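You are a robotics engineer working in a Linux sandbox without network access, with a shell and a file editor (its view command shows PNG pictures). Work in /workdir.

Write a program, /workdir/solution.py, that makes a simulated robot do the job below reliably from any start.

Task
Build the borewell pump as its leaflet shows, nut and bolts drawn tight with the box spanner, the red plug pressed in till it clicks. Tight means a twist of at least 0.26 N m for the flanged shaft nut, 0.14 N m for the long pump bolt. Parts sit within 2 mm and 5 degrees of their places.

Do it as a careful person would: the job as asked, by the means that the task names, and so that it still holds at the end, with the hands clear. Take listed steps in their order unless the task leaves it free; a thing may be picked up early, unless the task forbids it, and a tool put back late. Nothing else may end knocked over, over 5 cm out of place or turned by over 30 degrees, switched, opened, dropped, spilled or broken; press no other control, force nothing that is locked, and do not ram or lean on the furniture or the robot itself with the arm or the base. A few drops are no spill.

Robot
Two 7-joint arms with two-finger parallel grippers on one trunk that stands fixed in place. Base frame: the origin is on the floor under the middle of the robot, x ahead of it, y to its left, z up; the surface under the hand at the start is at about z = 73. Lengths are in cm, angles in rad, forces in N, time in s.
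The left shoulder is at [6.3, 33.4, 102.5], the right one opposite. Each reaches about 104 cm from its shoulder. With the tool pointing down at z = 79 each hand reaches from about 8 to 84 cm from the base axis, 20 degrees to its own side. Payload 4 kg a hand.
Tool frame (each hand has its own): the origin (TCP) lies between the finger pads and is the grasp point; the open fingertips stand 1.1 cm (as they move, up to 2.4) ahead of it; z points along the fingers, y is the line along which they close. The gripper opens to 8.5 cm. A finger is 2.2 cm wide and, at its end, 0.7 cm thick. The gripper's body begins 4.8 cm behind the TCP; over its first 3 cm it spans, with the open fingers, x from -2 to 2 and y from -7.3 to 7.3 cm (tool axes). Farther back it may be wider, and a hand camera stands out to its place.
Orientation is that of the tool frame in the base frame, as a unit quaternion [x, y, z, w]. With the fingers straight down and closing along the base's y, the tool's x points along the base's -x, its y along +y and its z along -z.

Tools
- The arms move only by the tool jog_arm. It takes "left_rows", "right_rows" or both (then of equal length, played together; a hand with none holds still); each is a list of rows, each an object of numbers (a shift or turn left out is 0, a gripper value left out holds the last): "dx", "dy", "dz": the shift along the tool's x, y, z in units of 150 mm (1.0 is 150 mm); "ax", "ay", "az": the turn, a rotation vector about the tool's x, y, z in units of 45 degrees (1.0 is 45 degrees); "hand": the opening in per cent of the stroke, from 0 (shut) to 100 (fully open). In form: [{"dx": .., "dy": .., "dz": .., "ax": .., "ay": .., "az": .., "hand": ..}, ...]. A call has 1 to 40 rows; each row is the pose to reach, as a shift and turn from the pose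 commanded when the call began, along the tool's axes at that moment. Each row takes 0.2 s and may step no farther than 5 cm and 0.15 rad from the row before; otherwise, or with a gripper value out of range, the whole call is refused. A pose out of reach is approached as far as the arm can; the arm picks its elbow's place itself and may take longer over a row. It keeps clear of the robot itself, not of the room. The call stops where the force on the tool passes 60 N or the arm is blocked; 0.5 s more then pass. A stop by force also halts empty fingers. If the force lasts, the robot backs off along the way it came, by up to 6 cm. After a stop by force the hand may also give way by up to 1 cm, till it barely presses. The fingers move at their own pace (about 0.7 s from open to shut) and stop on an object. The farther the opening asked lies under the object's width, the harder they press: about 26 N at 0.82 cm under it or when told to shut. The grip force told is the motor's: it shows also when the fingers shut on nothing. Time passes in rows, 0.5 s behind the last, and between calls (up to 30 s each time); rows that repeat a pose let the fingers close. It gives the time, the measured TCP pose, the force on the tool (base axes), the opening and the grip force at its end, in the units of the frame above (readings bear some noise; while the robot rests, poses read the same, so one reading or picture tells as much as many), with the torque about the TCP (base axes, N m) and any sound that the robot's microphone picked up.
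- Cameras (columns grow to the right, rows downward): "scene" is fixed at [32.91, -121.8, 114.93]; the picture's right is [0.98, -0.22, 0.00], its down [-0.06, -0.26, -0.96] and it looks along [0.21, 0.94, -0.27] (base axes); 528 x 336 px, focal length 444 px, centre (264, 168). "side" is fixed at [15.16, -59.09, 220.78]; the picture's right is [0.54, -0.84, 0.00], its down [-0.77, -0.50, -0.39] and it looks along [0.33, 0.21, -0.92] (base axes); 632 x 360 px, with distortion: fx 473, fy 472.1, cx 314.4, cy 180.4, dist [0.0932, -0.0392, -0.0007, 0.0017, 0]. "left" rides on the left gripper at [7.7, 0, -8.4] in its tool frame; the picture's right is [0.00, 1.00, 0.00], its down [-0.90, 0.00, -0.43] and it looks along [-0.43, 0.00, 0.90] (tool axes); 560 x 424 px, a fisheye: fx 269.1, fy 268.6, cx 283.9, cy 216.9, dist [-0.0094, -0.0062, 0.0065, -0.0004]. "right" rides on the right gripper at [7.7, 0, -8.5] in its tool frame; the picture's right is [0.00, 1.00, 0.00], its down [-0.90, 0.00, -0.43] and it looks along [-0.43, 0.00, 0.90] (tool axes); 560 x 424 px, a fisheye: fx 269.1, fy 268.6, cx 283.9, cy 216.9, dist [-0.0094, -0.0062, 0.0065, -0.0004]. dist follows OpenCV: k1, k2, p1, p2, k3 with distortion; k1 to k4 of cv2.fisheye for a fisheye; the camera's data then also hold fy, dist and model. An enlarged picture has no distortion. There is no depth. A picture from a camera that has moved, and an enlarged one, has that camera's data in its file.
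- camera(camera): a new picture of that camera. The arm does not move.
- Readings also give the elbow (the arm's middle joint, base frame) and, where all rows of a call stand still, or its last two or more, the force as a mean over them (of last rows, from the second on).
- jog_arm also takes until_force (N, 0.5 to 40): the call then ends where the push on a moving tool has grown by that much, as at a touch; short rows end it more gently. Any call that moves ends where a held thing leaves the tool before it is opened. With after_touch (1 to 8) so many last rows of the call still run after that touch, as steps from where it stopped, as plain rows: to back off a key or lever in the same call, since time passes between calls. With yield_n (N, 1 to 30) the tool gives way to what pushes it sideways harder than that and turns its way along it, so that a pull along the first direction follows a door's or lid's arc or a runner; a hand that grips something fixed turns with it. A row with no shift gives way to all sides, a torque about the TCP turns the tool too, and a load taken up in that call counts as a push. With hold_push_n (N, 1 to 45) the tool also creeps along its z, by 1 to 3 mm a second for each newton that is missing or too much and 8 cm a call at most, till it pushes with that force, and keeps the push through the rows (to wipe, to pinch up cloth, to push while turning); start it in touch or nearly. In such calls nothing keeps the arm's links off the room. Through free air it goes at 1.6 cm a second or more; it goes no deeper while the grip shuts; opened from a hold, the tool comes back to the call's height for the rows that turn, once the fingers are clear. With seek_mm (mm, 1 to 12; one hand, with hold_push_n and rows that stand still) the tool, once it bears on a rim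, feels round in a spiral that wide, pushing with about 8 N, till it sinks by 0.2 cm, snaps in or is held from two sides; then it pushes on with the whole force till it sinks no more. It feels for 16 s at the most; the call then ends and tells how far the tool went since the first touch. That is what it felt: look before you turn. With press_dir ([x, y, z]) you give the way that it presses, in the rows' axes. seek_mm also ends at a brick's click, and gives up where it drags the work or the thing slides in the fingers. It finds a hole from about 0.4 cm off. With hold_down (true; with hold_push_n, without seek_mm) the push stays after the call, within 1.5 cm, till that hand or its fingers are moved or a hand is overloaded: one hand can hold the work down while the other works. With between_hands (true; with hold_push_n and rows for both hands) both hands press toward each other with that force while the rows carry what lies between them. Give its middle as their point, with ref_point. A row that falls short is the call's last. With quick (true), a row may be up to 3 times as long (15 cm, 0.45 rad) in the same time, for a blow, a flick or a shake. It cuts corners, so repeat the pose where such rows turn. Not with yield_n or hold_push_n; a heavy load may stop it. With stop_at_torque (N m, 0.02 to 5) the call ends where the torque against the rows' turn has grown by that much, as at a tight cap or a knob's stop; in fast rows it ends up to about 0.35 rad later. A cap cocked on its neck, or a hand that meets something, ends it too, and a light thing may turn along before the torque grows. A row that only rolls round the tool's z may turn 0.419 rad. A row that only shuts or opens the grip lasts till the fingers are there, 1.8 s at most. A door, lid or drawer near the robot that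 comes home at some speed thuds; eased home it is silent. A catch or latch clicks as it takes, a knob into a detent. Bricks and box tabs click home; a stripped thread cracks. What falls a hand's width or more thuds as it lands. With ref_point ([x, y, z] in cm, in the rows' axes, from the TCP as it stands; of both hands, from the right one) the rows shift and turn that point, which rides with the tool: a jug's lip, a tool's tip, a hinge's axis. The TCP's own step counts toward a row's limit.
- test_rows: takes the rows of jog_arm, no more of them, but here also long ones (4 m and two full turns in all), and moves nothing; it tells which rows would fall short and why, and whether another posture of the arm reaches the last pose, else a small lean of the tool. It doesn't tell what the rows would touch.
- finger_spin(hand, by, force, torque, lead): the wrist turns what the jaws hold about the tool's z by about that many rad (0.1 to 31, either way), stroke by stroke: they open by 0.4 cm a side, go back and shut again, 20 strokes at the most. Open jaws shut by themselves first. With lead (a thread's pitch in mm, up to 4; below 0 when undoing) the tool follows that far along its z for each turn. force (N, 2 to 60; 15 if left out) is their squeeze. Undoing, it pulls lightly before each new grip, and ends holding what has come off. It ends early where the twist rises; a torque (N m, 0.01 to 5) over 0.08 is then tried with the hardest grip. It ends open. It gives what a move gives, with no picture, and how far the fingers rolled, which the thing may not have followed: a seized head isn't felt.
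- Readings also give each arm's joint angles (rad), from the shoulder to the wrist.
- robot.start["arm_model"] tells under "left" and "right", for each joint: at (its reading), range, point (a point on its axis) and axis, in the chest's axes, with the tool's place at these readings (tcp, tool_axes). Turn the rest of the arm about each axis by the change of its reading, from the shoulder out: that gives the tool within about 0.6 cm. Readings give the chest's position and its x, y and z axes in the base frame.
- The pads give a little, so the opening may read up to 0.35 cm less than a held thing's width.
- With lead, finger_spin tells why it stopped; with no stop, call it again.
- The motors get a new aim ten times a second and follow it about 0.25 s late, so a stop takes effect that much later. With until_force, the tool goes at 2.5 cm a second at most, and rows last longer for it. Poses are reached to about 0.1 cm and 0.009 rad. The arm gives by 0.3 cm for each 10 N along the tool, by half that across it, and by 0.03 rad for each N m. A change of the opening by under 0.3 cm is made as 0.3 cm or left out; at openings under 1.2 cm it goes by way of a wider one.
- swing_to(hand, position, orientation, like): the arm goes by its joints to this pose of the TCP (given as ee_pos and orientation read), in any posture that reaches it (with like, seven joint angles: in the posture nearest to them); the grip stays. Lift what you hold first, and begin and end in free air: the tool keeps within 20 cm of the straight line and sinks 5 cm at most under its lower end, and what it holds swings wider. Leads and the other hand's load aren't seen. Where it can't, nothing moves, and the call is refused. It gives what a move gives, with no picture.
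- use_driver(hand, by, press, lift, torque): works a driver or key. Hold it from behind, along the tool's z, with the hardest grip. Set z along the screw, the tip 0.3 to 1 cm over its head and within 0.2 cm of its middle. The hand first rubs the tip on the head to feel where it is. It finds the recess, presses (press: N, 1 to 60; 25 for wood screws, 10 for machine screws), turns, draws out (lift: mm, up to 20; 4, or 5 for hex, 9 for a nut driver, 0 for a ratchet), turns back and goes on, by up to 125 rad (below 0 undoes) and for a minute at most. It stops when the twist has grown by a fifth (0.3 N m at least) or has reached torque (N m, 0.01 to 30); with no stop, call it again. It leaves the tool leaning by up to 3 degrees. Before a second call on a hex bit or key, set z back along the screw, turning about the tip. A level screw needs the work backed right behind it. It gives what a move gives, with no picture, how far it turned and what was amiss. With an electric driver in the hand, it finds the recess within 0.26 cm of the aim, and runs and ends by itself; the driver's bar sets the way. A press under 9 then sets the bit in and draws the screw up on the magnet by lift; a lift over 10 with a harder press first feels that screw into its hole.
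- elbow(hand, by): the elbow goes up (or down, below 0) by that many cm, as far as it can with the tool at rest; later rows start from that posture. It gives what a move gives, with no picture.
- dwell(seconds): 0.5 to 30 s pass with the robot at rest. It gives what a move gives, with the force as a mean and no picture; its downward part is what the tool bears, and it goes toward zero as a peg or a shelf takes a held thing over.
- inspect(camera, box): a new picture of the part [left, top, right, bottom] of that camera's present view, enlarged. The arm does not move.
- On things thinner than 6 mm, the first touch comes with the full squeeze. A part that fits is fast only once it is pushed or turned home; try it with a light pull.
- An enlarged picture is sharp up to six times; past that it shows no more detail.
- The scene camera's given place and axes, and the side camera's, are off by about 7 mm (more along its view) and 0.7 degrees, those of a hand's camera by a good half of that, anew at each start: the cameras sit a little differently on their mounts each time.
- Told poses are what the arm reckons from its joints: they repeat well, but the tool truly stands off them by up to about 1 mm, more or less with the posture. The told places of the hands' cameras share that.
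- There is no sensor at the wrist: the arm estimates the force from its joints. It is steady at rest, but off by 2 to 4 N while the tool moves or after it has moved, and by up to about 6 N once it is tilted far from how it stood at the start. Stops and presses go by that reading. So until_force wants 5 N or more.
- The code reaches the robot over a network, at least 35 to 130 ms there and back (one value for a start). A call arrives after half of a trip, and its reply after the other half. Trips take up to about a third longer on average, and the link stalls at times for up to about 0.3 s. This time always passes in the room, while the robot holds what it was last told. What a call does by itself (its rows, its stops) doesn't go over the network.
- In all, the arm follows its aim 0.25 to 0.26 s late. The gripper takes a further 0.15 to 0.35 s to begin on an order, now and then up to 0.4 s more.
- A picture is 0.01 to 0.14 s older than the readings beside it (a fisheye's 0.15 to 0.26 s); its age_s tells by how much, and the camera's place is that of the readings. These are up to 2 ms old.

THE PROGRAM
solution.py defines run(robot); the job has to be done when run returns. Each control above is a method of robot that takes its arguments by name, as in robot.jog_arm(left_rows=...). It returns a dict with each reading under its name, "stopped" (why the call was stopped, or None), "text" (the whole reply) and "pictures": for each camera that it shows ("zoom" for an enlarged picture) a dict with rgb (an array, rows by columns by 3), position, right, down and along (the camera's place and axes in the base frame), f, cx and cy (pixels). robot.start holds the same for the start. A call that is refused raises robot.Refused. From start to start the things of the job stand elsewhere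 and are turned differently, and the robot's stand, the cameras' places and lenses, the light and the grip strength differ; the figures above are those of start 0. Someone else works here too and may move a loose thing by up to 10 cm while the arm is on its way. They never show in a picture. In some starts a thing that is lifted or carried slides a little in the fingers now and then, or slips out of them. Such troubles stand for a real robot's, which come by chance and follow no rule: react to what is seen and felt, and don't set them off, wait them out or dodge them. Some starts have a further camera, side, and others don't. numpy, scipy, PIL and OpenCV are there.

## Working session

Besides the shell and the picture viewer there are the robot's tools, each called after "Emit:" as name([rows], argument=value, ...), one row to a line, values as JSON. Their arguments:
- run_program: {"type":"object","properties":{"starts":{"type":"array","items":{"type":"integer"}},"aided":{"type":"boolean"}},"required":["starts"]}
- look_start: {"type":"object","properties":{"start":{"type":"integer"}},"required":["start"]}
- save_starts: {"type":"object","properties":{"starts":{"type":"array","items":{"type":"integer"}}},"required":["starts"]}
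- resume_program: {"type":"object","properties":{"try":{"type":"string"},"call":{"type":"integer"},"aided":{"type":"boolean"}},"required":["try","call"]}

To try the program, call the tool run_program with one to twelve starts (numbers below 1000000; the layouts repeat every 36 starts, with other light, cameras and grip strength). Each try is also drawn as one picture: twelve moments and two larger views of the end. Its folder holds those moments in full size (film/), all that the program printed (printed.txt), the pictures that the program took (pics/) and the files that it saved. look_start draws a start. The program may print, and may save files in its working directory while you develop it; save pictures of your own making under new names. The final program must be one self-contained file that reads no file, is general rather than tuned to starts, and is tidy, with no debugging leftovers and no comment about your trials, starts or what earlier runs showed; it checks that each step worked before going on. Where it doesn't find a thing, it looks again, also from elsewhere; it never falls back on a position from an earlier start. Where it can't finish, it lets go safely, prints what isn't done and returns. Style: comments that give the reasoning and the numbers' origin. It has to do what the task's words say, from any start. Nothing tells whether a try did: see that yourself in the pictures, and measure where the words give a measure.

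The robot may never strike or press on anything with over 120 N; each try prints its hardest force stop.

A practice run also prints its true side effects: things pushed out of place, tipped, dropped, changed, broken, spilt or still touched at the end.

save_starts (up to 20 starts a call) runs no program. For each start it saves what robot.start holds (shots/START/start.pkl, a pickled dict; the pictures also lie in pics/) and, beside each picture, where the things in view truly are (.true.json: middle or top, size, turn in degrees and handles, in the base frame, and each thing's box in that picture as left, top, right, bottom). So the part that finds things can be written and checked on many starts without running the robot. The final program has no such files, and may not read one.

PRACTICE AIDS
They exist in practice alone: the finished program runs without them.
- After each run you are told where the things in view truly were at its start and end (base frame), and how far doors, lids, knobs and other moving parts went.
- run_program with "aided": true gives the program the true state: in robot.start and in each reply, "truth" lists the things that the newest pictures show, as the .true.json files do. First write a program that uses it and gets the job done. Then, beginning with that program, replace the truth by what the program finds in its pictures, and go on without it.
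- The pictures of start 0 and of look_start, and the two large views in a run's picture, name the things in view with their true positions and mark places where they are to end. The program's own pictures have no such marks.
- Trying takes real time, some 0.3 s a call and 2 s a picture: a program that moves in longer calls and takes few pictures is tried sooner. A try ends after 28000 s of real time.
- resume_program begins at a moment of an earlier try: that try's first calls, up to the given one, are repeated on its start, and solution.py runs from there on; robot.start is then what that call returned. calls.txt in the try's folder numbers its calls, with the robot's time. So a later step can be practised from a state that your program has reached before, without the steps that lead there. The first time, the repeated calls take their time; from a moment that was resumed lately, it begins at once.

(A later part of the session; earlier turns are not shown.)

```bash
cd /workdir && cat src/e_calib.py src/f_survey.py src/g_room.py
```

```text
def calibrate(hand, base):
    """Finds how the hand's camera truly sits, from views of the base with the hand turned and
    leaned in several ways: only the true mount makes them all agree. Gives the base's pose."""
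    views = []
    for turn, lean in ((60, 25), (90, 0), (30, 48), (0, 25), (-35, 25), (-60, 48), (-70, 25), (-90, 0), (0, 0)):
        R = hand_axes(hand.bearing(base.p) + turn * DEG * hand.inward, lean * DEG)
        camera = R @ hand.mount.R
        tool = Pose(base.p + 5 * UP - 27 * camera[:, 2] - R @ hand.mount.p, R)
        if hand.bend(tool) is not None:
            hand.travel(tool)
            views.append(hand.look(base.p + 5 * UP, 8.5))
    for span, loose in ((2.6, 0.6), (0.4, 0.3)):
        fits = []
        for view in views:
            view.cam = view.told @ hand.fix
            guesses = [base.moved(k * loose * unit(view.cam.p - base.p)) for k in range(-3, 4)]
            fit = locate(view, BASE.shape, guesses, span, leeway(loose, 1.0), 3)
            if fit.score > 0.4:
                # The told pose of the tool is itself off by some 0.5 mm and 0.07 degrees.
                noise = fit.cov + leeway(0.05, 0.07) ** 2
                fits.append((view.told, view.cam.inv() @ fit.pose, np.linalg.inv(np.linalg.cholesky(noise))))
        if len(fits) < 4:
            raise Trouble('the base does not show clearly enough to set the camera by')

        def unpack(x):
            return Pose(x[:3], spin(x[3:6])), Pose(base.p + x[6:9], about_z(base.yaw + x[9]))

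        def misfit(x):
            fix, pose = unpack(x)
            prior = x[:6] / np.repeat([0.6, 0.6 * DEG], 3)  # How far the cameras are said to be off.
            return np.concatenate([prior] + [white @ (told @ fix @ seen).beyond(pose) for told, seen, white in fits])

        hand.fix, base = unpack(least_squares(misfit, np.zeros(10), loss='soft_l1', f_scale=2).x)
    return base


# ---------------------------------------------------------------- finding things by their colour

GRAIN = 0.2  # cm per cell of the maps.


class Survey:
    """Maps of the table from a round of pictures, out to the reach of the arm."""

    def __init__(self, views, table):
        self.views, self.table = views, table
        self.cells = np.dstack(np.meshgrid(np.arange(15, 97, GRAIN), np.arange(-95, 40, GRAIN), 0.0))
        self.open = [np.ones(view.rgb.shape[:2], np.float32) for view in views]
        self.tints = []
        for view in views:
            log = np.log(view.smooth(0.6))
            tint = np.dstack([log[..., 0] - log[..., 1], log[..., 2] - log[..., 1], log[..., 1]])
            uv, weight = self.lookup(view, table)
            under = cv2.remap(tint, uv, None, cv2.INTER_LINEAR)
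            self.tints.append(tint - np.median(under[weight > 0.1], axis=0))  # Most of it is bare table.
        # How unlike the table each pixel is: wood varies far more in brightness than in hue.
        self.odd = [np.linalg.norm(tint / np.float32([0.03, 0.04, 0.3]), axis=2) for tint in self.tints]
        # Things are sought only on the table top: within the hull of the widest stretch of wood.
        wood = np.uint8(self.mosaic([np.float32(odd < 3) for odd in self.odd], table) > 0.6)
        stretches, _ = cv2.findContours(cv2.erode(wood, None, iterations=4), cv2.RETR_EXTERNAL, cv2.CHAIN_APPROX_NONE)
        hull = cv2.convexHull(max(stretches, key=cv2.contourArea))
        self.free = cv2.fillConvexPoly(0 * wood, hull, 1) > 0
        self.edge = np.float32(hull * GRAIN + self.cells[0, 0, :2])

    def lookup(self, view, z):
        """The pixel of each cell at height z, and how well the view shows it."""
        places = self.cells[2::5, 2::5] + z * UP
        flat = places.reshape(-1, 3)
        weight = view.shows(flat) * np.clip(1 - np.hypot(*(flat - view.cam.p)[:, :2].T) / 42, 0, 1) ** 2
        return [cv2.resize(np.float32(a), self.cells.shape[1::-1])
                for a in (view.project(places), cv2.erode(weight.reshape(places.shape[:2]), None))]

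    def mosaic(self, images, z):
        total, weights = 0, 1e-4
        for view, image, unhidden in zip(self.views, images, self.open):
            uv, weight = self.lookup(view, z)
            weight *= cv2.remap(unhidden, uv, None, cv2.INTER_LINEAR)
            total, weights = total + weight * cv2.remap(image, uv, None, cv2.INTER_LINEAR), weights + weight
        return total / weights

    def likeness(self, colour, z):
        """Per cell, the share of the pictures in which it has this colour rather than the table's."""
        spread = np.float32(np.abs(colour) * 0.15 + [0.035, 0.035, 0.22])
        owns = [np.linalg.norm((tint - np.float32(colour)) / spread, axis=2) for tint in self.tints]
        return self.mosaic([np.clip((odd - own) / 1.5, 0, 1) * np.clip(3.2 - own, 0, 1)
                            for odd, own in zip(self.odd, owns)], z)

    def claim(self, thing):
        """Marks a thing as explained: nothing else is sought where it stands, nor in its pixels."""
        for pose, bulk in thing.blocks:
            self.free &= outside(pose.inv()(self.cells), bulk) > 0.4
            foot = pose(outline(bulk, 0.3))
            foot = np.vstack(np.linspace(foot, np.roll(foot, 1, axis=0), 8))  # The lens bends long sides.
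            for view, unhidden in zip(self.views, self.open):
                uv = view.project(np.vstack([foot, foot + (bulk[3] + 0.2) * pose.R[:, 2]]))
                cv2.fillConvexPoly(unhidden, cv2.convexHull(np.int32(np.rint(uv))), 0)

    def sightings(self, kind, count=1, lift=0.0, least=0.2):
        """The best places where the kind's colour fills its outline and bare wood surrounds it."""
        like = self.likeness(kind.colour, self.table + lift + kind.face) * self.free
        around = like + 0.5 * self.mosaic([np.clip(odd - 2.5, 0, 1) for odd in self.odd], self.table) * self.free
        half = int((math.hypot(*kind.bulk[:2]) + kind.radius + 2.5) / GRAIN)
        grid = np.dstack(np.meshgrid(*[np.arange(-half, half + 1) * GRAIN] * 2, 0.0))
        yaws = np.arange(-45 * DEG, kind.period - 45 * DEG, 4 * DEG) if kind.bulk[1] else [0.0]
        scores = []
        for yaw in yaws:
            local = grid @ about_z(yaw)
            out = outside(local, kind.bulk)
            inside, band = out <= 0, (out > 0.7) & (out < 2.2)
            if kind is LEAFLET:  # Only its foot is sought; the rest of the board rises behind that.
                band &= local[..., 0] < kind.bulk[0]
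            scores.append(cv2.filter2D(like, -1, inside / inside.sum()) - cv2.filter2D(around, -1, band / band.sum()))
        best, found = np.max(scores, axis=0), []
        while len(found) < count and best.max() > least:
            cell = np.unravel_index(best.argmax(), best.shape)
            yaw = yaws[np.argmax([score[cell] for score in scores])]
            found.append(Pose(self.cells[cell] + (self.table + lift) * UP, about_z(yaw)))
            found[-1].score = best.max()
            best[outside(found[-1].inv()(self.cells), kind.bulk) < kind.radius + 1] = -1
        return found

    def fixture(self, kind):
        """A big thing that stays put: found by its colour, then set right by its edges."""
        for pose in self.sightings(kind):
            fits = [refine(self.views, kind.shape, pose @ Pose([0, y, 0]), leeway([1, 1, 0], [0, 0, 4]), 0.6)
                    for y in (-0.8, 0, 0.8)]
            best = max(fits, key=lambda fit: fit.score).pose
            return Thing(kind, refine(self.views, kind.shape, best, leeway([1, 1, 0], [0, 0, 4]), 0.3).pose)
        raise Trouble(f'the {kind.name} is nowhere to be seen')


# ---------------------------------------------------------------- keeping clear of things

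def skin(low, high, gap):
    """Points on the faces of a box."""
    ticks = [np.linspace(a, b, int((b - a) / gap) + 2) for a, b in zip(low, high)]
    grid = np.stack(np.meshgrid(*ticks), -1).reshape(-1, 3)
    return grid[((grid == low) | (grid == high)).any(1)]


def hand_skin(opening):
    """Points on the hand, in the tool frame: finger, links and palm, then cameras and wrist."""
    h, tip = opening / 2, fingertip(opening)
    crank = 0.58 - math.asin((h - 0.56) / 5.715)  # The outer link runs from the finger's heel to a crank.
    link = np.linspace((0, h + 2.57, tip - 5.3), (0, 3.06 + 3.17 * math.cos(crank), -9 + 3.17 * math.sin(crank)), 6)
    half = np.vstack([skin((-1.1, h, tip - 0.7), (1.1, h + 0.7, tip), 0.4),
                      skin((-1.1, h, tip - 3.8), (1.1, h + 1.3, tip - 0.7), 0.6),
                      skin((-1.4, h, tip - 5.5), (1.4, h + 3.2, tip - 3.8), 0.8),
                      *[skin(joint - (1.1, 1.8, 0.8), joint + (1.1, 0.8, 0.8), 1.2) for joint in link],
                      skin((-2, 0, -10), (2, 4.3, -4.8), 1.0), skin((-6, 0, -12.5), (-3.5, 2.5, -7.8), 1.3),
                      skin((3.5, 0, -12.8), (10.5, 1.9, -7.6), 1.3), skin((3.5, 0, -17.5), (8.7, 5.2, -12.8), 1.3)])
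    wrist = [outline((0, 0, 4.8)) - z * UP for z in np.arange(9.5, WRIST + 5, 1.3)]
    return np.vstack([half, half * [1, -1, 1], *wrist])


class Room:
    """The things on the table. All of them stand on it, so a map of heights tells what is free."""
    CORNER, CELLS = np.array([-10.0, -130.0]), (1100, 750)

    def __init__(self):
        self.table = 73.0  # As told; the base's measured place replaces it.
        self.edge = None  # The outline of the table top, as far as it was seen.
        self.things = []

    def holds(self, point):
        """Whether a place lies well within the table top."""
        return cv2.pointPolygonTest(self.edge, (float(point[0]), float(point[1])), True) > 4

    def heights(self, margin, floor=0.0, but=None):
        """The map, with each thing grown by a margin and nothing lower than `floor` over the table.
        Tall things are grown wider still: they may lean by 2 degrees."""
        tops = np.full(self.CELLS, self.table + floor, np.float32)
        blocks = [(pose([0, 0, bulk[3]])[2] + margin, pose, bulk)
                  for thing in self.things if thing is not but for pose, bulk in thing.blocks]
        for top, pose, bulk in sorted(blocks, key=lambda block: block[0]):
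            if top > self.table + floor:
                foot = outline(bulk, margin + 0.035 * max(bulk[3] - 5, 0))
                cells = (pose(np.vstack([foot, foot + bulk[3] * UP]))[:, :2] - self.CORNER) / GRAIN
                cv2.fillConvexPoly(tops, cv2.convexHull(np.int32(np.rint(cells))), float(top))
        return tops

    def shortfall(self, tops, points):
        """By how much the points have to rise to clear the map."""
        col, row = np.clip(np.rint((points[:, :2] - self.CORNER) / GRAIN), 0, np.array(self.CELLS[::-1]) - 1).astype(int).T
        return (tops[row, col] - points[:, 2]).max()
```

```bash
cd /workdir && cat src/h_arm.py src/i_fitter.py
```

```text
# ---------------------------------------------------------------- moving among the things

EASY = 60 * DEG  # Turned so far from straight out, a leaning hand keeps the wrist clear of its limits.
ABOUT = 125 * DEG  # A hand that leans away from its camera is turned so far; then the arm has reach to spare.


class Arm(Hand):
    """A hand that finds its way through the room, with or without a load."""

    def __init__(self, robot, side, room):
        super().__init__(robot, side)
        self.room = room
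        self.load = None  # What the fingers hold, with its pose in the tool frame.
        self.taken = None  # The same thing as it stood before it was picked up.

    def body(self, pose, points):
        """The given points of the tool, and the underside of the forearm, at this pose."""
        wrist = pose.p - WRIST * pose.R[:, 2]
        line = wrist + np.outer(np.arange(0, FOREARM, 1.2), unit(self.shoulder - wrist))
        across = unit(np.cross(self.shoulder - wrist, UP))
        return np.vstack([pose(points)] + [line + 4 * side * across - 5.5 * UP for side in (-1, 0, 1)])

    def awkward(self, pose):
        """A cost for the arm's posture at a pose; infinite out of reach."""
        bend = self.bend(pose)
        if bend is None:
            return math.inf
        turn = (self.heading(pose) - self.bearing(pose.p)) * self.inward
        easy = EASY if pose.R[2, 0] > -0.15 else ABOUT
        return abs(turn - easy) + 5 * max(0.4 - bend, 0) + 10 * max(abs(turn) - easy - 35 * DEG, 0)

    def station(self, bearing, distance, height=35.0):
        """The tool pose for a picture straight down, from a place given from the shoulder."""
        eye = self.shoulder + distance * level(bearing)
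        return self.aimed(np.r_[eye[:2], self.room.table + height], bearing + EASY * self.inward)

    def vantage(self, point):
        """A station from which a point on the table shows past the tallest things."""
        return self.station(self.bearing(point), np.clip(np.linalg.norm((point - self.shoulder)[:2]), 35, 72), 30)

    @property
    def berth(self):
        """A pose out to the arm's own side, clear of the work and of the other arm."""
        return self.station(-20 * DEG * self.inward, 45, 42)

    def route(self, start, goal, opening, load):
        """Poses from start to goal that keep 1.5 cm from everything, and pass over the tallest
        loose part anywhere, since these may have been moved. None if the arm cannot get there."""
        points = hand_skin(opening)
        if load is not None:
            points = np.vstack([points, load.pose(outline((*load.kind.bulk[:2], load.kind.radius)))])
        tops = self.room.heights(1.5, HEAD.height + 1.2)
        for bow in (0, 6, 12, 20):  # Where the straight way is out of reach, it bows in toward the shoulder.
            corners = [start, *(end.moved(-bow * level(self.bearing(end.p))) for end in (start, goal) if bow), goal]
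            line = [start] + [pose for a, b in zip(corners, corners[1:]) for pose in self.glide(a, b, 2.0)]
            need = np.array([pose.p[2] + self.room.shortfall(tops, self.body(pose, points)) for pose in line])
            # A load stays as low as it may, so that it has not far to fall.
            need = np.maximum(need, [pose.p[2] for pose in line] if load is None else min(start.p[2], goal.p[2]))
            need = np.maximum(need, np.maximum(np.r_[need[1:], 0], np.r_[0, need[:-1]]))
            need[0], need[-1] = max(need[0], start.p[2]), max(need[-1], goal.p[2])
            need = np.minimum(np.maximum.accumulate(need), np.maximum.accumulate(need[::-1])[::-1])
            stops = [start] + [pose.moved((z - pose.p[2]) * UP) for pose, z in zip(line, need)] + [goal]
            if all(self.bend(pose) is not None for pose in stops[1:]):
                # The repeated poses at both ends let the lagging arm finish rising before it sets off.
                return [pose for a, b in zip(stops, stops[1:])
                        for pose in self.glide(a, b, 2.5) + [b] * (a is start or b is stops[-2])]
        return None

    def travel(self, goal, opening=None):
        widest = max(self.width, opening or 0)
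        for _ in range(3):
            poses = self.route(self.pose, goal, widest, self.load)
            if poses is None:
                raise Trouble('there is no clear way for the hand')
            if self.carry(poses, opening):
                return
        raise Trouble('the arm is held up on its way')

    def carry(self, poses, opening=None, **options):
        """Plays the poses, and notices when the jaws close in on where the load was."""
        arrived = self.follow(poses, opening, **options)
        if self.load is not None and (self.said('left the tool') or self.width < self.load.kind.width - 0.5):
            self.load = None
            self.room.things.append(self.taken)  # The first place to look for it is where it came from.
            raise Slipped(f'the {self.taken.kind.name} keeps slipping out of the fingers')
        return arrived

    def ease(self, goal, step=0.3, **options):
        return self.carry(self.glide(self.pose, goal, step), **options)

    def delivery(self, held, target, period):
        """The easiest tool pose that brings a held thing to its target, or to one that looks the same."""
        poses = [target @ Pose([0, 0, 0], about_z(turn)) @ held.inv()
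                 for turn in np.arange(0, 2 * math.pi - 0.01, period or 5 * DEG)]
        return min(poses, key=self.awkward)

    def upright(self, target, period):
        """The tool pose that puts the load at the target, with the least turn about its axis
        that makes the two agree but for multiples of `period`."""
        pose = self.pose @ self.load.pose
        turn = (target.inv() @ Pose(pose.p, swing_onto(pose.R[:, 2], UP) @ pose.R)).yaw
        if period:
            turn -= wrap(turn, period)
        return target @ Pose([0, 0, 0], about_z(turn)) @ self.load.pose.inv()

    def lower(self, goal, force=10):
        """Brings the load over its goal and down, till it touches; gives how far it is short."""
        load = self.load.pose
        self.ease(goal.moved(((self.pose @ load).p[2] - (goal @ load).p[2]) * UP), 1.0)
        self.ease(goal, until_force=force)
        print('   short %.2f' % ((self.measured @ load).p[2] - (goal @ load).p[2]), self.force)
        return (self.measured @ load).p[2] - (goal @ load).p[2]

    def let_go(self, place, loose=False):
        """Opens the jaws round the load, which now stands at this place."""
        kind, self.load = self.load.kind, None
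        self.grip(kind.width + (0.6 if kind in (WASHER, BOLT) else 1.0))  # These two have walls close by.
        self.room.things.append(Thing(kind, place, loose))
        return self.room.things[-1]

    def plan_push(self, thing, heading, length, tops):
        """The first and last pose of a push with the shut fingertips, or None if the hand has no
        room. Of all ways to hold them it takes the straightest that keeps a flat side ahead."""
        kind, ahead, points = thing.kind, level(heading), hand_skin(0)
        for fore, side in sorted(itertools.product((0, 14, 28), (0, -15, 15, -30, 30)), key=np.linalg.norm):
            lean = about_z(heading) @ spin([0, fore * DEG, 0]) @ spin([side * DEG, 0, 0])
            for R in (lean @ hand_axes(quarter * 90 * DEG, 0) for quarter in range(4)):
                # The tips stay 3 mm over the table, and the fingers' middle meets the part 1 cm up.
                pose = Pose([0, 0, 0.3 - (points @ R[2]).min()], R)
                pose = pose.moved(-pose([0, 0, (1.0 - pose.p[2]) / R[2, 2]]) * [1, 1, 0])
                lead = (pose(points)[pose(points)[:, 2] < kind.height + 0.5] @ ahead).max()
                start = pose.moved(thing.pose.p - (kind.radius + lead + 0.7) * ahead)
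                way = [start.moved(gone * ahead) for gone in np.linspace(0, length + 0.7, length // 2 + 2)]
                if all((self.bend(pose) or 0) > 0.3 and abs(self.heading(pose) - self.bearing(pose.p)) < 150 * DEG
                       and self.room.shortfall(tops, self.body(pose, points)) <= 0 for pose in way):
                    if all(self.route(*ends, 0, None) for ends in ((self.berth, start), (way[-1], self.berth))):
                        return start, way[-1]
        return None


# ---------------------------------------------------------------- finding and fetching

SEEN = 0.4  # Fits that score less than this are not trusted: true ones reach 0.55 to 0.8.
HOVER = 6.0  # The hand looks at a thing from this far over its grasp.
# Where the camera goes for a round of pictures, as bearing (degrees) and distance from the shoulder.
STATIONS = ((0, 48), (22, 66), (45, 45), (-10, 32), (-38, 52), (-20, 68), (3, 68))
LONG = (BOLT, SPANNER)


class Fitter:
    """Finds the parts and takes them with the right arm; only that one reaches over the pump
    with the fingers down."""

    def __init__(self, robot):
        self.robot, self.room = robot, Room()
        self.hand, self.left = Arm(robot, 'right', self.room), Arm(robot, 'left', self.room)
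        self.wanted = [VALVE, *[BOWL] * 4, HEAD, *[IMPELLER] * 4, POPPET, PLUG, WASHER, SLEEVE, NUT]
        self.base = self.rack = None
        self.tours = 0

    def tour(self):
        """A round of pictures; each round is taken from places a little off those of the last."""
        turn, rise = ((0, 0), (7, 3), (-7, 0))[self.tours % 3]
        self.tours += 1
        views = []
        for bearing, distance in STATIONS:
            self.hand.travel(self.hand.station((bearing + turn) * DEG, distance - rise, 35 + rise), STROKE)
            views.append(self.hand.look())
        return views

    def set_up(self):
        """Finds what is fixed to the table, sets the camera by the base, and finds the parts."""
        views = self.tour()
        survey = Survey(views, self.room.table)
        self.room.things = [survey.fixture(kind) for kind in (BASE, LEAFLET)]
        self.base = calibrate(self.hand, self.room.things[0].pose)
        self.room.table = self.base.p[2]
        for view in views:
            view.cam = view.told @ self.hand.fix
        survey = Survey(views, self.room.table)
        self.room.edge = survey.edge
        self.room.things = [Thing(BASE, self.base), survey.fixture(LEAFLET)]
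        for thing in self.room.things:
            survey.claim(thing)
        rack = survey.fixture(RACK)
        handles = survey.sightings(SPANNER, lift=0.4, least=0.1)
        survey.claim(rack)
        tray = survey.fixture(TRAY)
        washers = survey.sightings(WASHER, lift=1.5)
        if not handles or not washers:
            raise Trouble('the spanner or the washer is nowhere to be seen')
        # Rack and tray look alike from both ends; the spanner and the washer tell which is which.
        for thing, mark, end in ((rack, handles[0], -1), (tray, washers[0], 1)):
            if thing.pose.inv()(mark.p)[1] * end < 0:
                thing.pose = thing.pose @ Pose([0, 0, 0], about_z(math.pi))
        self.rack = rack.pose
        self.room.things += [rack, tray, Thing(SPANNER, handles[0], True), Thing(WASHER, washers[0], True),
                             Thing(NUT, tray.pose @ Pose([0, -2.5, 1.2]), True)]
        self.room.things += [Thing(BOLT, rack.pose @ Pose([0, y, 0.4]), True) for y in (1.7, 6.2)]
        self.take_stock(survey)

    def take_stock(self, survey, refuted=()):
        """Finds the parts that lie on the table, bar at places where a close look has found none."""
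        self.room.things = [thing for thing in self.room.things
                            if not (thing.loose and thing.pose.p[2] < self.room.table + 0.2)]
        for thing in self.room.things:
            survey.claim(thing)
        for kind in dict.fromkeys(self.wanted):
            missing = self.wanted.count(kind) - len(self.spare(kind))
            wrong = [thing.pose.p for thing in refuted if thing.kind is kind]
            found = survey.sightings(kind, missing + len(wrong)) if missing else []
            found = [pose for pose in found if all(np.linalg.norm(pose.p - p) > 1 for p in wrong)]
            for pose in found[:missing]:
                self.room.things.append(Thing(kind, pose, True))
                survey.claim(self.room.things[-1])
        print('   stock', [(t.kind.name[:4], *t.pose.p[:2].round(1)) for t in self.room.things if t.loose])

    def spare(self, kind):
        return [thing for thing in self.room.things if thing.kind is kind and thing.loose]

    def examine(self, thing):
        """Measures a thing from close by; False if it is not there."""
        kind, pose = thing.kind, thing.pose
        yaw = 8 if kind.period else 0
        if kind is BOLT:  # It leans in its hole.
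            view = self.hand.look([pose([0, 0, 8]), pose([0, 0, kind.face])], 1.6)
            spread = leeway([0.15, 0.15, 0.1], [2, 2, yaw], pivot=2 * UP)
        else:
            view = self.hand.look(pose([0, 0, kind.face]), max(kind.bulk[:2]) + kind.radius + 1.5)
            spread = leeway([0.3, 0.3, 0.1], [0, 0, yaw])
        view.screen = RACK.shape, self.rack
        turns = np.arange(-30, 30, 10) * DEG if kind.period else [0]
        fit = locate(view, kind.shape, [pose @ Pose([0, 0, 0], about_z(turn)) for turn in turns], 1.4, spread, len(turns))
        if fit.score > SEEN:  # One picture tells depth poorly, but the height that it stands at is known.
            ray = fit.pose([0, 0, kind.face]) - view.cam.p
            thing.pose = fit.pose.moved(ray * (pose.p[2] - fit.pose.p[2]) / ray[2])
        return fit.score > SEEN

    # ------------------------------------------------------------ taking things

    @staticmethod
    def grasp_at(thing, heading, lean):
        """The tool pose whose pads take the thing, their lowest corners at its `floor` height."""
        R = swing_onto(UP, thing.pose.R[:, 2]) @ hand_axes(heading, lean)
        back = np.clip(1.3 * math.sin(lean), -0.65, 0.65)  # Leaning pads hold more of a low wall near their lower edge.
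        point = thing.pose([0, 0, thing.kind.floor + (1.1 - abs(back)) * abs(math.sin(lean))])
        return Pose(point - R @ [-back, 0, fingertip(thing.kind.width)], R)

    def plan_grasp(self, thing, leans, target):
        """The best clear grasp from which the thing can be brought to the target, or None."""
        hand, kind = self.hand, thing.kind
        points = np.vstack([hand_skin(kind.opening), hand_skin(kind.width)])
        maps = [self.room.heights(margin, -0.6, thing) for margin in (0.15, 0.5, 1.0, 2.0)]
        if kind in (NUT, SPANNER):  # The pads go on two flats.
            headings = thing.pose.yaw + np.arange(0, 6.2, kind.period)
        else:
            headings = hand.bearing(thing.pose.p) + np.arange(-160, 161, 10) * DEG
        plans = []
        for (rank, lean), heading in itertools.product(enumerate(leans), headings):
            grasp = self.grasp_at(thing, heading, lean * DEG)
            cost = (hand.awkward(grasp) + hand.awkward(grasp.moved(HOVER * UP))) / 2 + 0.5 * rank
            if cost < math.inf:
                tight = sum(self.room.shortfall(tops, hand.body(grasp, points)) > 0 for tops in maps)
                if kind is HEAD:  # Its lugs leave only two ways to set it down.
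                    cost += hand.awkward(hand.delivery(grasp.inv() @ thing.pose, target, kind.period))
                if tight < len(maps):
                    plans.append((cost + 0.4 * tight ** 2, grasp))
        for cost, grasp in sorted(plans, key=lambda plan: plan[0])[:30]:
            load = Thing(kind, grasp.inv() @ thing.pose)
            if (hand.route(grasp, hand.delivery(load.pose, target, kind.period), kind.opening, load)
                    and hand.route(hand.pose, grasp.moved(HOVER * UP), STROKE, None)):
                print('   plan', kind.name, 'cost %.1f lean %.0f turn %.0f' % (cost, math.asin(grasp.R[2, 0]) / DEG, (hand.heading(grasp) - hand.bearing(grasp.p)) / DEG))
                return grasp
        return None

    def push_out(self, thing):
        """Pushes a part that the hand cannot get round out into the open, with either arm."""
        kind, room, hand = thing.kind, self.room, self.hand
        near, clear, wide = (room.heights(margin, -0.6, thing) for margin in (0.3, 0.6, 1.5))
        points, ways = hand_skin(kind.opening), []
        for heading in np.arange(0, 360, 10) * DEG:
            for length in range(2, 26, 2):
                end = Thing(kind, thing.pose.moved(length * level(heading)))
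                if room.shortfall(near, end.pose(outline(kind.bulk))) > 0 or not room.holds(end.pose.p):
                    break
                grasps = (self.grasp_at(end, hand.bearing(end.pose.p) + turn * DEG, 35 * DEG) for turn in (-20, 10, 40))
                count = sum(hand.awkward(grasp.moved(HOVER * UP)) < math.inf
                            and room.shortfall(wide, hand.body(grasp, points)) <= 0 for grasp in grasps)
                # Where no single push will do, the next best is one toward the robot's middle.
                ways.append((length - 4 * count if count else 50 + np.linalg.norm(end.pose.p[:2] - [50, 30]), heading, length))
        for (_, heading, length), arm in itertools.product(sorted(ways), (self.left, hand)):
            push = arm.plan_push(thing, heading, length, clear)
            if push:
                break
        else:
            raise Trouble(f'the {kind.name} cannot be reached')
        print('   push', arm.side, kind.name, thing.pose.p, round(heading / DEG), length, push[0].R[:, 2])
        if arm is self.left:
            hand.travel(hand.berth)
            arm.swing(arm.berth)
        arm.travel(push[0], 0)
        arm.move(push[1], 0.5, until_force=15)
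        thing.pose = thing.pose.moved(arm.pose.p - push[0].p - 0.7 * level(heading))
        thing.pose.p[2] = room.table
        arm.travel(arm.berth)

    def take(self, thing, grasp):
        """Goes down to the grasp and shuts the jaws; False if they do not close on the thing."""
        hand, kind = self.hand, thing.kind
        hand.travel(grasp.moved(HOVER * UP), kind.opening)
        # An opening 0.9 cm under the width gives the full squeeze.
        if hand.move(grasp, 0.5, until_force=10) and abs(hand.grip(max(kind.width - 0.9, 0)) - kind.width) < 0.3:
            pose = hand.pose.inv() @ thing.pose
            hand.load = Thing(kind, pose.moved(-pose([0, 0, kind.floor]) * [0, 1, 0]))  # The jaws centre it.
            hand.taken = thing
            self.room.things.remove(thing)
            return True
        print('   missed', hand.width, hand.pose.beyond(grasp)[:3])
        hand.grip(kind.opening)
        hand.shift(HOVER * UP)
        return False

    def fetch(self, kind, leans, target):
        """Finds a part of this kind and takes hold of it."""
        hand, refuted = self.hand, []
        for _ in range(10):
            if not self.spare(kind):
                self.take_stock(Survey(self.tour(), self.room.table), refuted)
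                continue
            thing = min(self.spare(kind), key=lambda thing: np.linalg.norm(thing.pose.p - hand.shoulder))
            grasp = self.plan_grasp(thing, leans, target)
            hand.travel(grasp.moved(HOVER * UP) if grasp else hand.vantage(thing.pose.p), kind.opening)
            if not self.examine(thing):
                self.room.things.remove(thing)
                refuted.append(thing)
                self.take_stock(Survey(self.tour(), self.room.table), refuted)
                continue
            close, grasp = grasp is not None, self.plan_grasp(thing, leans, target)
            if grasp is None:
                self.push_out(thing)
            elif close and self.take(thing, grasp):
                return
        raise Trouble(f'the {kind.name} could not be found and taken')

    # ------------------------------------------------------------ measuring in the hand

    def measure_load(self, views):
        """Finds how the load sits in the fingers: it may have slid down between the pads, and a
        long one may have swung about them. Gives its pose in the room, or None if it does not show."""
        hand, kind, view = self.hand, self.hand.load.kind, views[0]
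        shape, pose = TUBE if kind is SPANNER else kind.shape, hand.pose @ hand.load.pose
        axes, pivot = about_z(hand.heading(hand.pose)), pose.R[:, 2] * (kind.floor + 0.7)
        shift, span = ([0.2, 0.05, 0.3], 2.2) if kind in LONG else ([0.4, 0.1, 0.3], 0.7)
        spread = leeway(shift, [2, 5, 5 if kind.period else 0], axes, pivot)
        pose = locate(view, shape, [pose.moved(-slid * UP) for slid in (1.05, 0.7, 0, 0.35, -0.35)], span, spread, 3).pose
        # A swing shows only in a few edges, so the first fit is tried against swung ones.
        fit = locate(view, shape, [pose.turned(spin(axes[:, 1] * swing * DEG), pose.p + pivot) for swing in (-3, 0, 3)],
                     0.3, spread, 3)
        fit = refine(views, shape, fit.pose, spread, 0.06)
        return fit.pose if fit.score > SEEN else None

    def sight(self, over, shape, pose, turns=None):
        """Holds the load just short of the tool pose `over`, and measures it and a mark of the
        given shape in one picture, so that the camera's own errors drop out. Gives the mark's
        pose; its turn is measured too if `turns` to try (in degrees) are given."""
        hand, kind = self.hand, self.hand.load.kind
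        for aside in (0, 1.5, -1.5):  # If the load does not show, it is tried against another background.
            back = about_z(hand.heading(over)) @ [max(kind.radius, 1) + 1.2, aside, 0]
            hand.travel(over.moved(-back))
            held = hand.pose @ hand.load.pose
            if kind in LONG:  # One picture for its whole length, and a sharper one for its tip and the mark.
                views = [hand.look([held.p, held([0, 0, kind.floor])], 2.0),
                         hand.look([held.p + back - 2.4 * UP, held.p + back, held([0, 0, 1.5])], 1.5)]
            else:
                views = [hand.look(held([0, 0, kind.height / 4]) + 0.3 * back, max(kind.bulk[:2]) + kind.radius + 2.5)]
            held = self.measure_load(views)
            if held:
                break
        else:
            raise Trouble(f'the {kind.name} does not show in the fingers')
        hand.load.pose = hand.pose.inv() @ held
        views[-1].screen = kind.shape, held
        guesses = [pose @ Pose([0, 0, 0], about_z(turn * DEG)) for turn in turns or [0]]
        return locate(views[-1], shape, guesses, 0.4, leeway([0.1, 0.1, 0.06], [0, 0, 5 if turns else 0]), len(guesses)).pose
```

```bash
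cd /workdir && cat src/j_build.py
```

```text
# ---------------------------------------------------------------- the steps of the leaflet

LEANS = (30, 35, 40, 45, 50)  # Leaning so, the hand's body passes the shaft while a part goes down it.
# A part that has landed on a rim is tried again so far aside: along the line of sight, then across it.
ASIDE = ((0, 0, 0), (0, 0, 0), (0.12, 0, 0), (-0.12, 0, 0), (0, 0.12, 0), (0, -0.12, 0))


class Builder(Fitter):
    """Puts the pump together."""

    def __init__(self, robot):
        super().__init__(robot)
        self.pump = base_shape()  # Grows with each part that is fitted.
        self.top = STUD
        self.parts = {}  # The part last fitted of each kind.
        self.bolts = {}
        self.tip_error = 0.0

    def start(self):
        self.left.move(Pose(self.left.shoulder + [36, 9, 10], self.left.pose.R), 4)
        self.hand.swing(self.hand.station(0, 50, 42))

    def check(self, kind, place):
        """Measures a part on the pump from a slant, where its height shows as a shift."""
        hand = self.hand
        heading = hand.bearing(place.p) + EASY
        middle = place([0, 0, kind.face])
        hand.travel(hand.aimed(middle + 17 * UP - 10 * level(heading), heading, 30 * DEG))
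        view = hand.look(middle, max(kind.bulk[:2]) + max(kind.radius, 2.5) + 1.5)
        view.screen = kind.shape, place
        pump = locate(view, self.pump, [self.base], 0.3, leeway(0.1, 0)).pose
        place = place.moved(pump.p - self.base.p)
        view.screen = self.pump, pump
        fit = locate(view, kind.shape, [place.moved(high * UP) for high in (0.8, 0, 0.4)], 0.1,
                     leeway([0.05, 0.05, 0.2], [1.5, 1.5, 3 if kind.period else 0]), 3)
        return fit

    def insert(self, kind, place, leans, mark=None, drop=0.1, force=10):
        """Fetches a part and lowers it to `drop` over its place. `mark` is the shape and pose
        that it is aimed by; gives the place as the camera has it."""
        hand = self.hand
        above = Pose([*place.p[:2], self.base.p[2] + self.top + 0.8], place.R)
        period = 0 if kind in (NUT, BOLT) else kind.period
        shape, pose = mark or (self.pump, self.base)
        if hand.load is None:
            self.fetch(kind, leans, above)
        for attempt, aside in enumerate(ASIDE):
            seen = self.sight(hand.delivery(hand.load.pose, above, period), shape, pose) @ pose.inv() @ place
            if mark is None and attempt != 1:
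                # The casing parts have play on each other; going only part way with them keeps the stack straight.
                seen = seen.moved(0.4 * (place.p - seen.p) * [1, 1, 0])
            goal = seen.moved(drop * UP + about_z(hand.heading(hand.pose)) @ aside)
            if hand.lower(hand.upright(goal, period), force) < 0.25:
                return seen
        raise Trouble(f'the {kind.name} does not go down')

    def fitted(self, thing):
        seat = thing.pose.p[2] - self.base.p[2]
        self.wanted.remove(thing.kind)
        self.pump.stacked(thing.kind.shape, seat)
        self.top = max(self.top, seat + thing.kind.height)
        self.parts[thing.kind] = thing

    def stack(self, kind, seat, drop=0.1):
        """Fits a part whose underside belongs `seat` over the table; it is let go `drop` above that."""
        hand, place = self.hand, self.base @ Pose([0, 0, seat])
        self.insert(kind, place, LEANS, drop=drop)
        if kind is IMPELLER:  # It has 5 degrees of play on the shaft, and the nut will drag it clockwise.
            hand.ease(hand.pose.turned(about_z(2.5 * DEG), (hand.pose @ hand.load.pose).p))
        thing = hand.let_go(place)
        self.check(kind, place)
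        self.fitted(thing)

    def run_down(self):
        """Turns what the jaws hold down its thread, of 1 mm pitch, till it is snug."""
        hand = self.hand
        for _ in range(6):
            hand.read(self.robot.finger_spin(hand=hand.side, by=31, lead=1.0, torque=0.05))
            hand.pose = hand.measured
            print('   z', hand.pose.p)
            if hand.said('twist'):
                return
            if hand.said('nothing'):
                break
        raise Trouble('the thread does not take')

    def start_nut(self):
        place = self.base @ Pose([0, 0, 13.8])
        self.insert(NUT, place, (0,), (SLEEVE.shape, self.parts[SLEEVE].pose), drop=0.6, force=8)
        self.run_down()
        self.hand.load = None
        self.room.things.append(Thing(NUT, place))
        self.fitted(self.room.things[-1])

    def start_bolt(self, side):
        hand, lug = self.hand, self.parts[HEAD].pose @ Pose([0, side * LUG, 0])
        place = lug @ Pose([0, 0, 2.6 - SHANK])
        seen = self.insert(BOLT, place, (-20, -25, -30, -35, -40), (EYE, lug), drop=0.95, force=8)
        bolt = hand.let_go(Pose(seen.p + 0.65 * UP, about_z((hand.pose @ hand.load.pose).yaw)))
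        hand.shift(3 * UP)
        for _ in range(2):
            grasp = min((Pose(bolt.pose([0, 0, SHANK + 0.2 + fingertip(1.0)]), hand_axes(bolt.pose.yaw + k * BOLT.period, 0))
                         for k in range(6)), key=hand.awkward)
            hand.move(grasp.moved(2 * UP))
            self.examine(bolt)
        hand.move(grasp, 0.3, until_force=8)
        self.run_down()
        bolt.pose = place
        self.bolts[side] = bolt

    def take_spanner(self):
        if self.hand.load is None:
            self.fetch(SPANNER, (-20, -25, -30), self.base @ Pose([0, 0, self.top + 0.8]))

    def put_spanner_back(self):
        """Its hole leaves 1 mm of play and has no chamfer. So the tube is tilted, its low edge is
        dipped in and drawn against the wall, and then it is righted."""
        hand = self.hand
        self.take_spanner()
        home = self.rack @ Pose([0, -4.6, 0.4])
        for _ in range(5):
            seen = self.sight(hand.delivery(hand.load.pose, home.moved(4.8 * UP), math.pi), HOLSTER, home)
            goal = hand.upright(seen, math.pi)
            out = level(hand.heading(goal))
            way = [goal.moved(z * UP).turned(spin(np.cross(UP, out) * tilt * DEG), seen.p + z * UP).moved(x * out)
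                   for x, z, tilt in ((-0.15, 4.7, 10), (-0.15, 4.0, 10), (0.12, 3.95, 10), (0.05, 3.6, 10), (0, 3.2, 0))]
            hand.ease(way[0], 1.0)
            hand.carry([pose for a, b in zip(way, way[1:]) for pose in hand.glide(a, b, 0.15, 0.03)], until_force=14)
            if hand.lower(goal.moved(0.15 * UP)) < 0.3:
                hand.let_go(home, True)
                return
        raise Trouble('the spanner does not go back into the rack')

    def engage(self, thing):
        """Sets the spanner's socket on a hexagon head; False if it rides on top of it."""
        hand, kind = self.hand, thing.kind
        flats = Pose([0, 0, 0], about_z(30 * DEG))  # The socket's flats face along the handle.
        for _ in range(2):  # The first look may call for a turn of the hand; then it looks again.
            above = Pose([*thing.pose.p[:2], self.base.p[2] + self.top + 0.7], thing.pose.R) @ flats
            seen = self.sight(hand.delivery(hand.load.pose, above, kind.period), kind.shape, thing.pose, range(-30, 30, 10))
            turn, thing.pose = wrap(seen.yaw - thing.pose.yaw, kind.period), Pose(thing.pose.p, seen.R)
            if abs(turn) < 8 * DEG:
                break
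        # The tip's place is least sure along the line of sight; earlier touches tell how far it is off.
        ray = hand.pose.R @ (hand.load.pose.p - hand.mount.p)
        seen = seen.moved(-self.tip_error * ray / ray[2])
        start = hand.upright(seen.moved((kind.height + 0.2) * UP) @ flats, kind.period)
        hand.lower(start)
        # Rocked to and fro under a light push, it slides down its chamfer from 2 mm off.
        hand.carry([start.turned(about_z(8 * DEG * math.sin(i * math.pi / 4)), seen.p) for i in range(21)],
                   hold_push_n=7, press_dir=(-UP @ start.R).tolist())
        sunk = start.p[2] - hand.pose.p[2] - 0.2 - 0.12  # The arm gives 1.2 mm under that push.
        print('   sunk %.2f' % sunk)
        depth = (0.76 if kind is NUT else 0.66) * (sunk > 0.33)  # The hexagon's height over the flange.
        self.tip_error = np.clip(self.tip_error + 0.8 * (sunk - depth), -0.4, 0.4)
        hand.ease(hand.pose.moved(0.25 * UP))
        return sunk > 0.33

    def wrench(self, torque):
        """One stroke of the spanner, in short steps; True once the twist is there. The torque
        reading is off by up to 0.2 N m, so the twist also has to pry the jaws apart a little,
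        which takes about 0.45 N m."""
        hand = self.hand
        start, axis, idle, width = hand.pose, (hand.pose @ hand.load.pose).p, hand.torque[2], hand.width
        turn, tight = 0, False
        while not tight and turn < 95 and hand.bend(start.turned(about_z(-(turn + 7) * DEG), axis)):
            turn += 7
            hand.ease(start.turned(about_z(-turn * DEG), axis))
            twist, spread = hand.torque[2] - idle, hand.width - width
            print('    turn', turn, 'twist %.2f (%.2f) spread %.2f' % (twist, hand.torque[2], spread))
            tight = (twist > torque and spread > 0.04) or (twist > torque / 2 and spread > 0.25)
        # Turned back into the middle of its 13 degrees of play, the socket comes off freely.
        hand.ease(start.turned(about_z(-(turn - (11 if tight else 8)) * DEG), axis))
        return tight

    def tighten(self, thing, torque):
        self.take_spanner()
        for _ in range(10):
            tight = self.engage(thing) and self.wrench(torque)
            self.hand.ease(self.hand.pose.moved(1.2 * UP))
            if tight:
                return
        raise Trouble(f'the {thing.kind.name} does not come tight')

    def set_plug(self):
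        head = self.parts[HEAD]
        place = head.pose @ Pose([0, 0, 3.7])
        self.insert(PLUG, place, LEANS, (HEAD.shape, head.pose), drop=0.2)
        self.parts[PLUG] = self.hand.let_go(place)
        self.check(PLUG, place)

    def press_plug(self):
        hand, place = self.hand, self.parts[PLUG].pose
        finger = Pose(place([0, 0, PLUG.height + fingertip(0) + 1.0]), hand_axes(hand.bearing(place.p) + EASY, 0))
        hand.travel(finger, 0)
        for force in (15, 32):
            hand.move(finger.moved(-2.5 * UP), 0.1, until_force=force)
            clicked = hand.said('snap') or hand.said('click')
            print('   press', force, hand.measured.p[2] - finger.p[2] + 1, hand.force)
            hand.move(finger, 0.5)
            if clicked:
                self.check(PLUG, place)
                return
        raise Trouble('the plug does not click')

    def steps(self):
        """The leaflet's steps. Seats are heights over the table, summed from the parts' outlines."""
        steps = [('look round', self.set_up), ('thrust washer', lambda: self.stack(WASHER, 4.2, 1.4))]
        for i in range(4):
            steps += [(f'impeller {i + 1}', lambda i=i: self.stack(IMPELLER, 4.6 + 2 * i, 0.35)),
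                      (f'bowl {i + 1}', lambda i=i: self.stack(BOWL, 4.5 + 2 * i))]
        return steps + [
            ('sleeve', lambda: self.stack(SLEEVE, 12.6, 0.3)),
            ('shaft nut', self.start_nut),
            ('tighten the nut', lambda: self.tighten(self.parts[NUT], 0.65)),
            ('spanner back after the nut', self.put_spanner_back),
            ('valve body', lambda: self.stack(VALVE, 12.5)),
            ('poppet', lambda: self.stack(POPPET, 15.2)),
            ('discharge head', lambda: self.stack(HEAD, 15.9)),
            ('first bolt', lambda: self.start_bolt(1)),
            ('second bolt', lambda: self.start_bolt(-1)),
            ('tighten the first bolt', lambda: self.tighten(self.bolts[1], 0.45)),
            ('tighten the second bolt', lambda: self.tighten(self.bolts[-1], 0.45)),
            ('spanner back after the bolts', self.put_spanner_back),
            ('plug', self.set_plug),
            ('press the plug', self.press_plug)]

    def build(self, steps):
        while steps:
            for attempt in range(5):
                try:
                    steps[0][1]()
                    break
                except Slipped:
                    print('SLIP', self.hand.taken.kind.name, self.hand.pose.p - self.hand.taken.pose.p)
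                    self.hand.look()
                    if attempt == 4:
                        raise
            mark(self, steps.pop(0)[0])
        self.hand.travel(self.hand.berth, STROKE)
```

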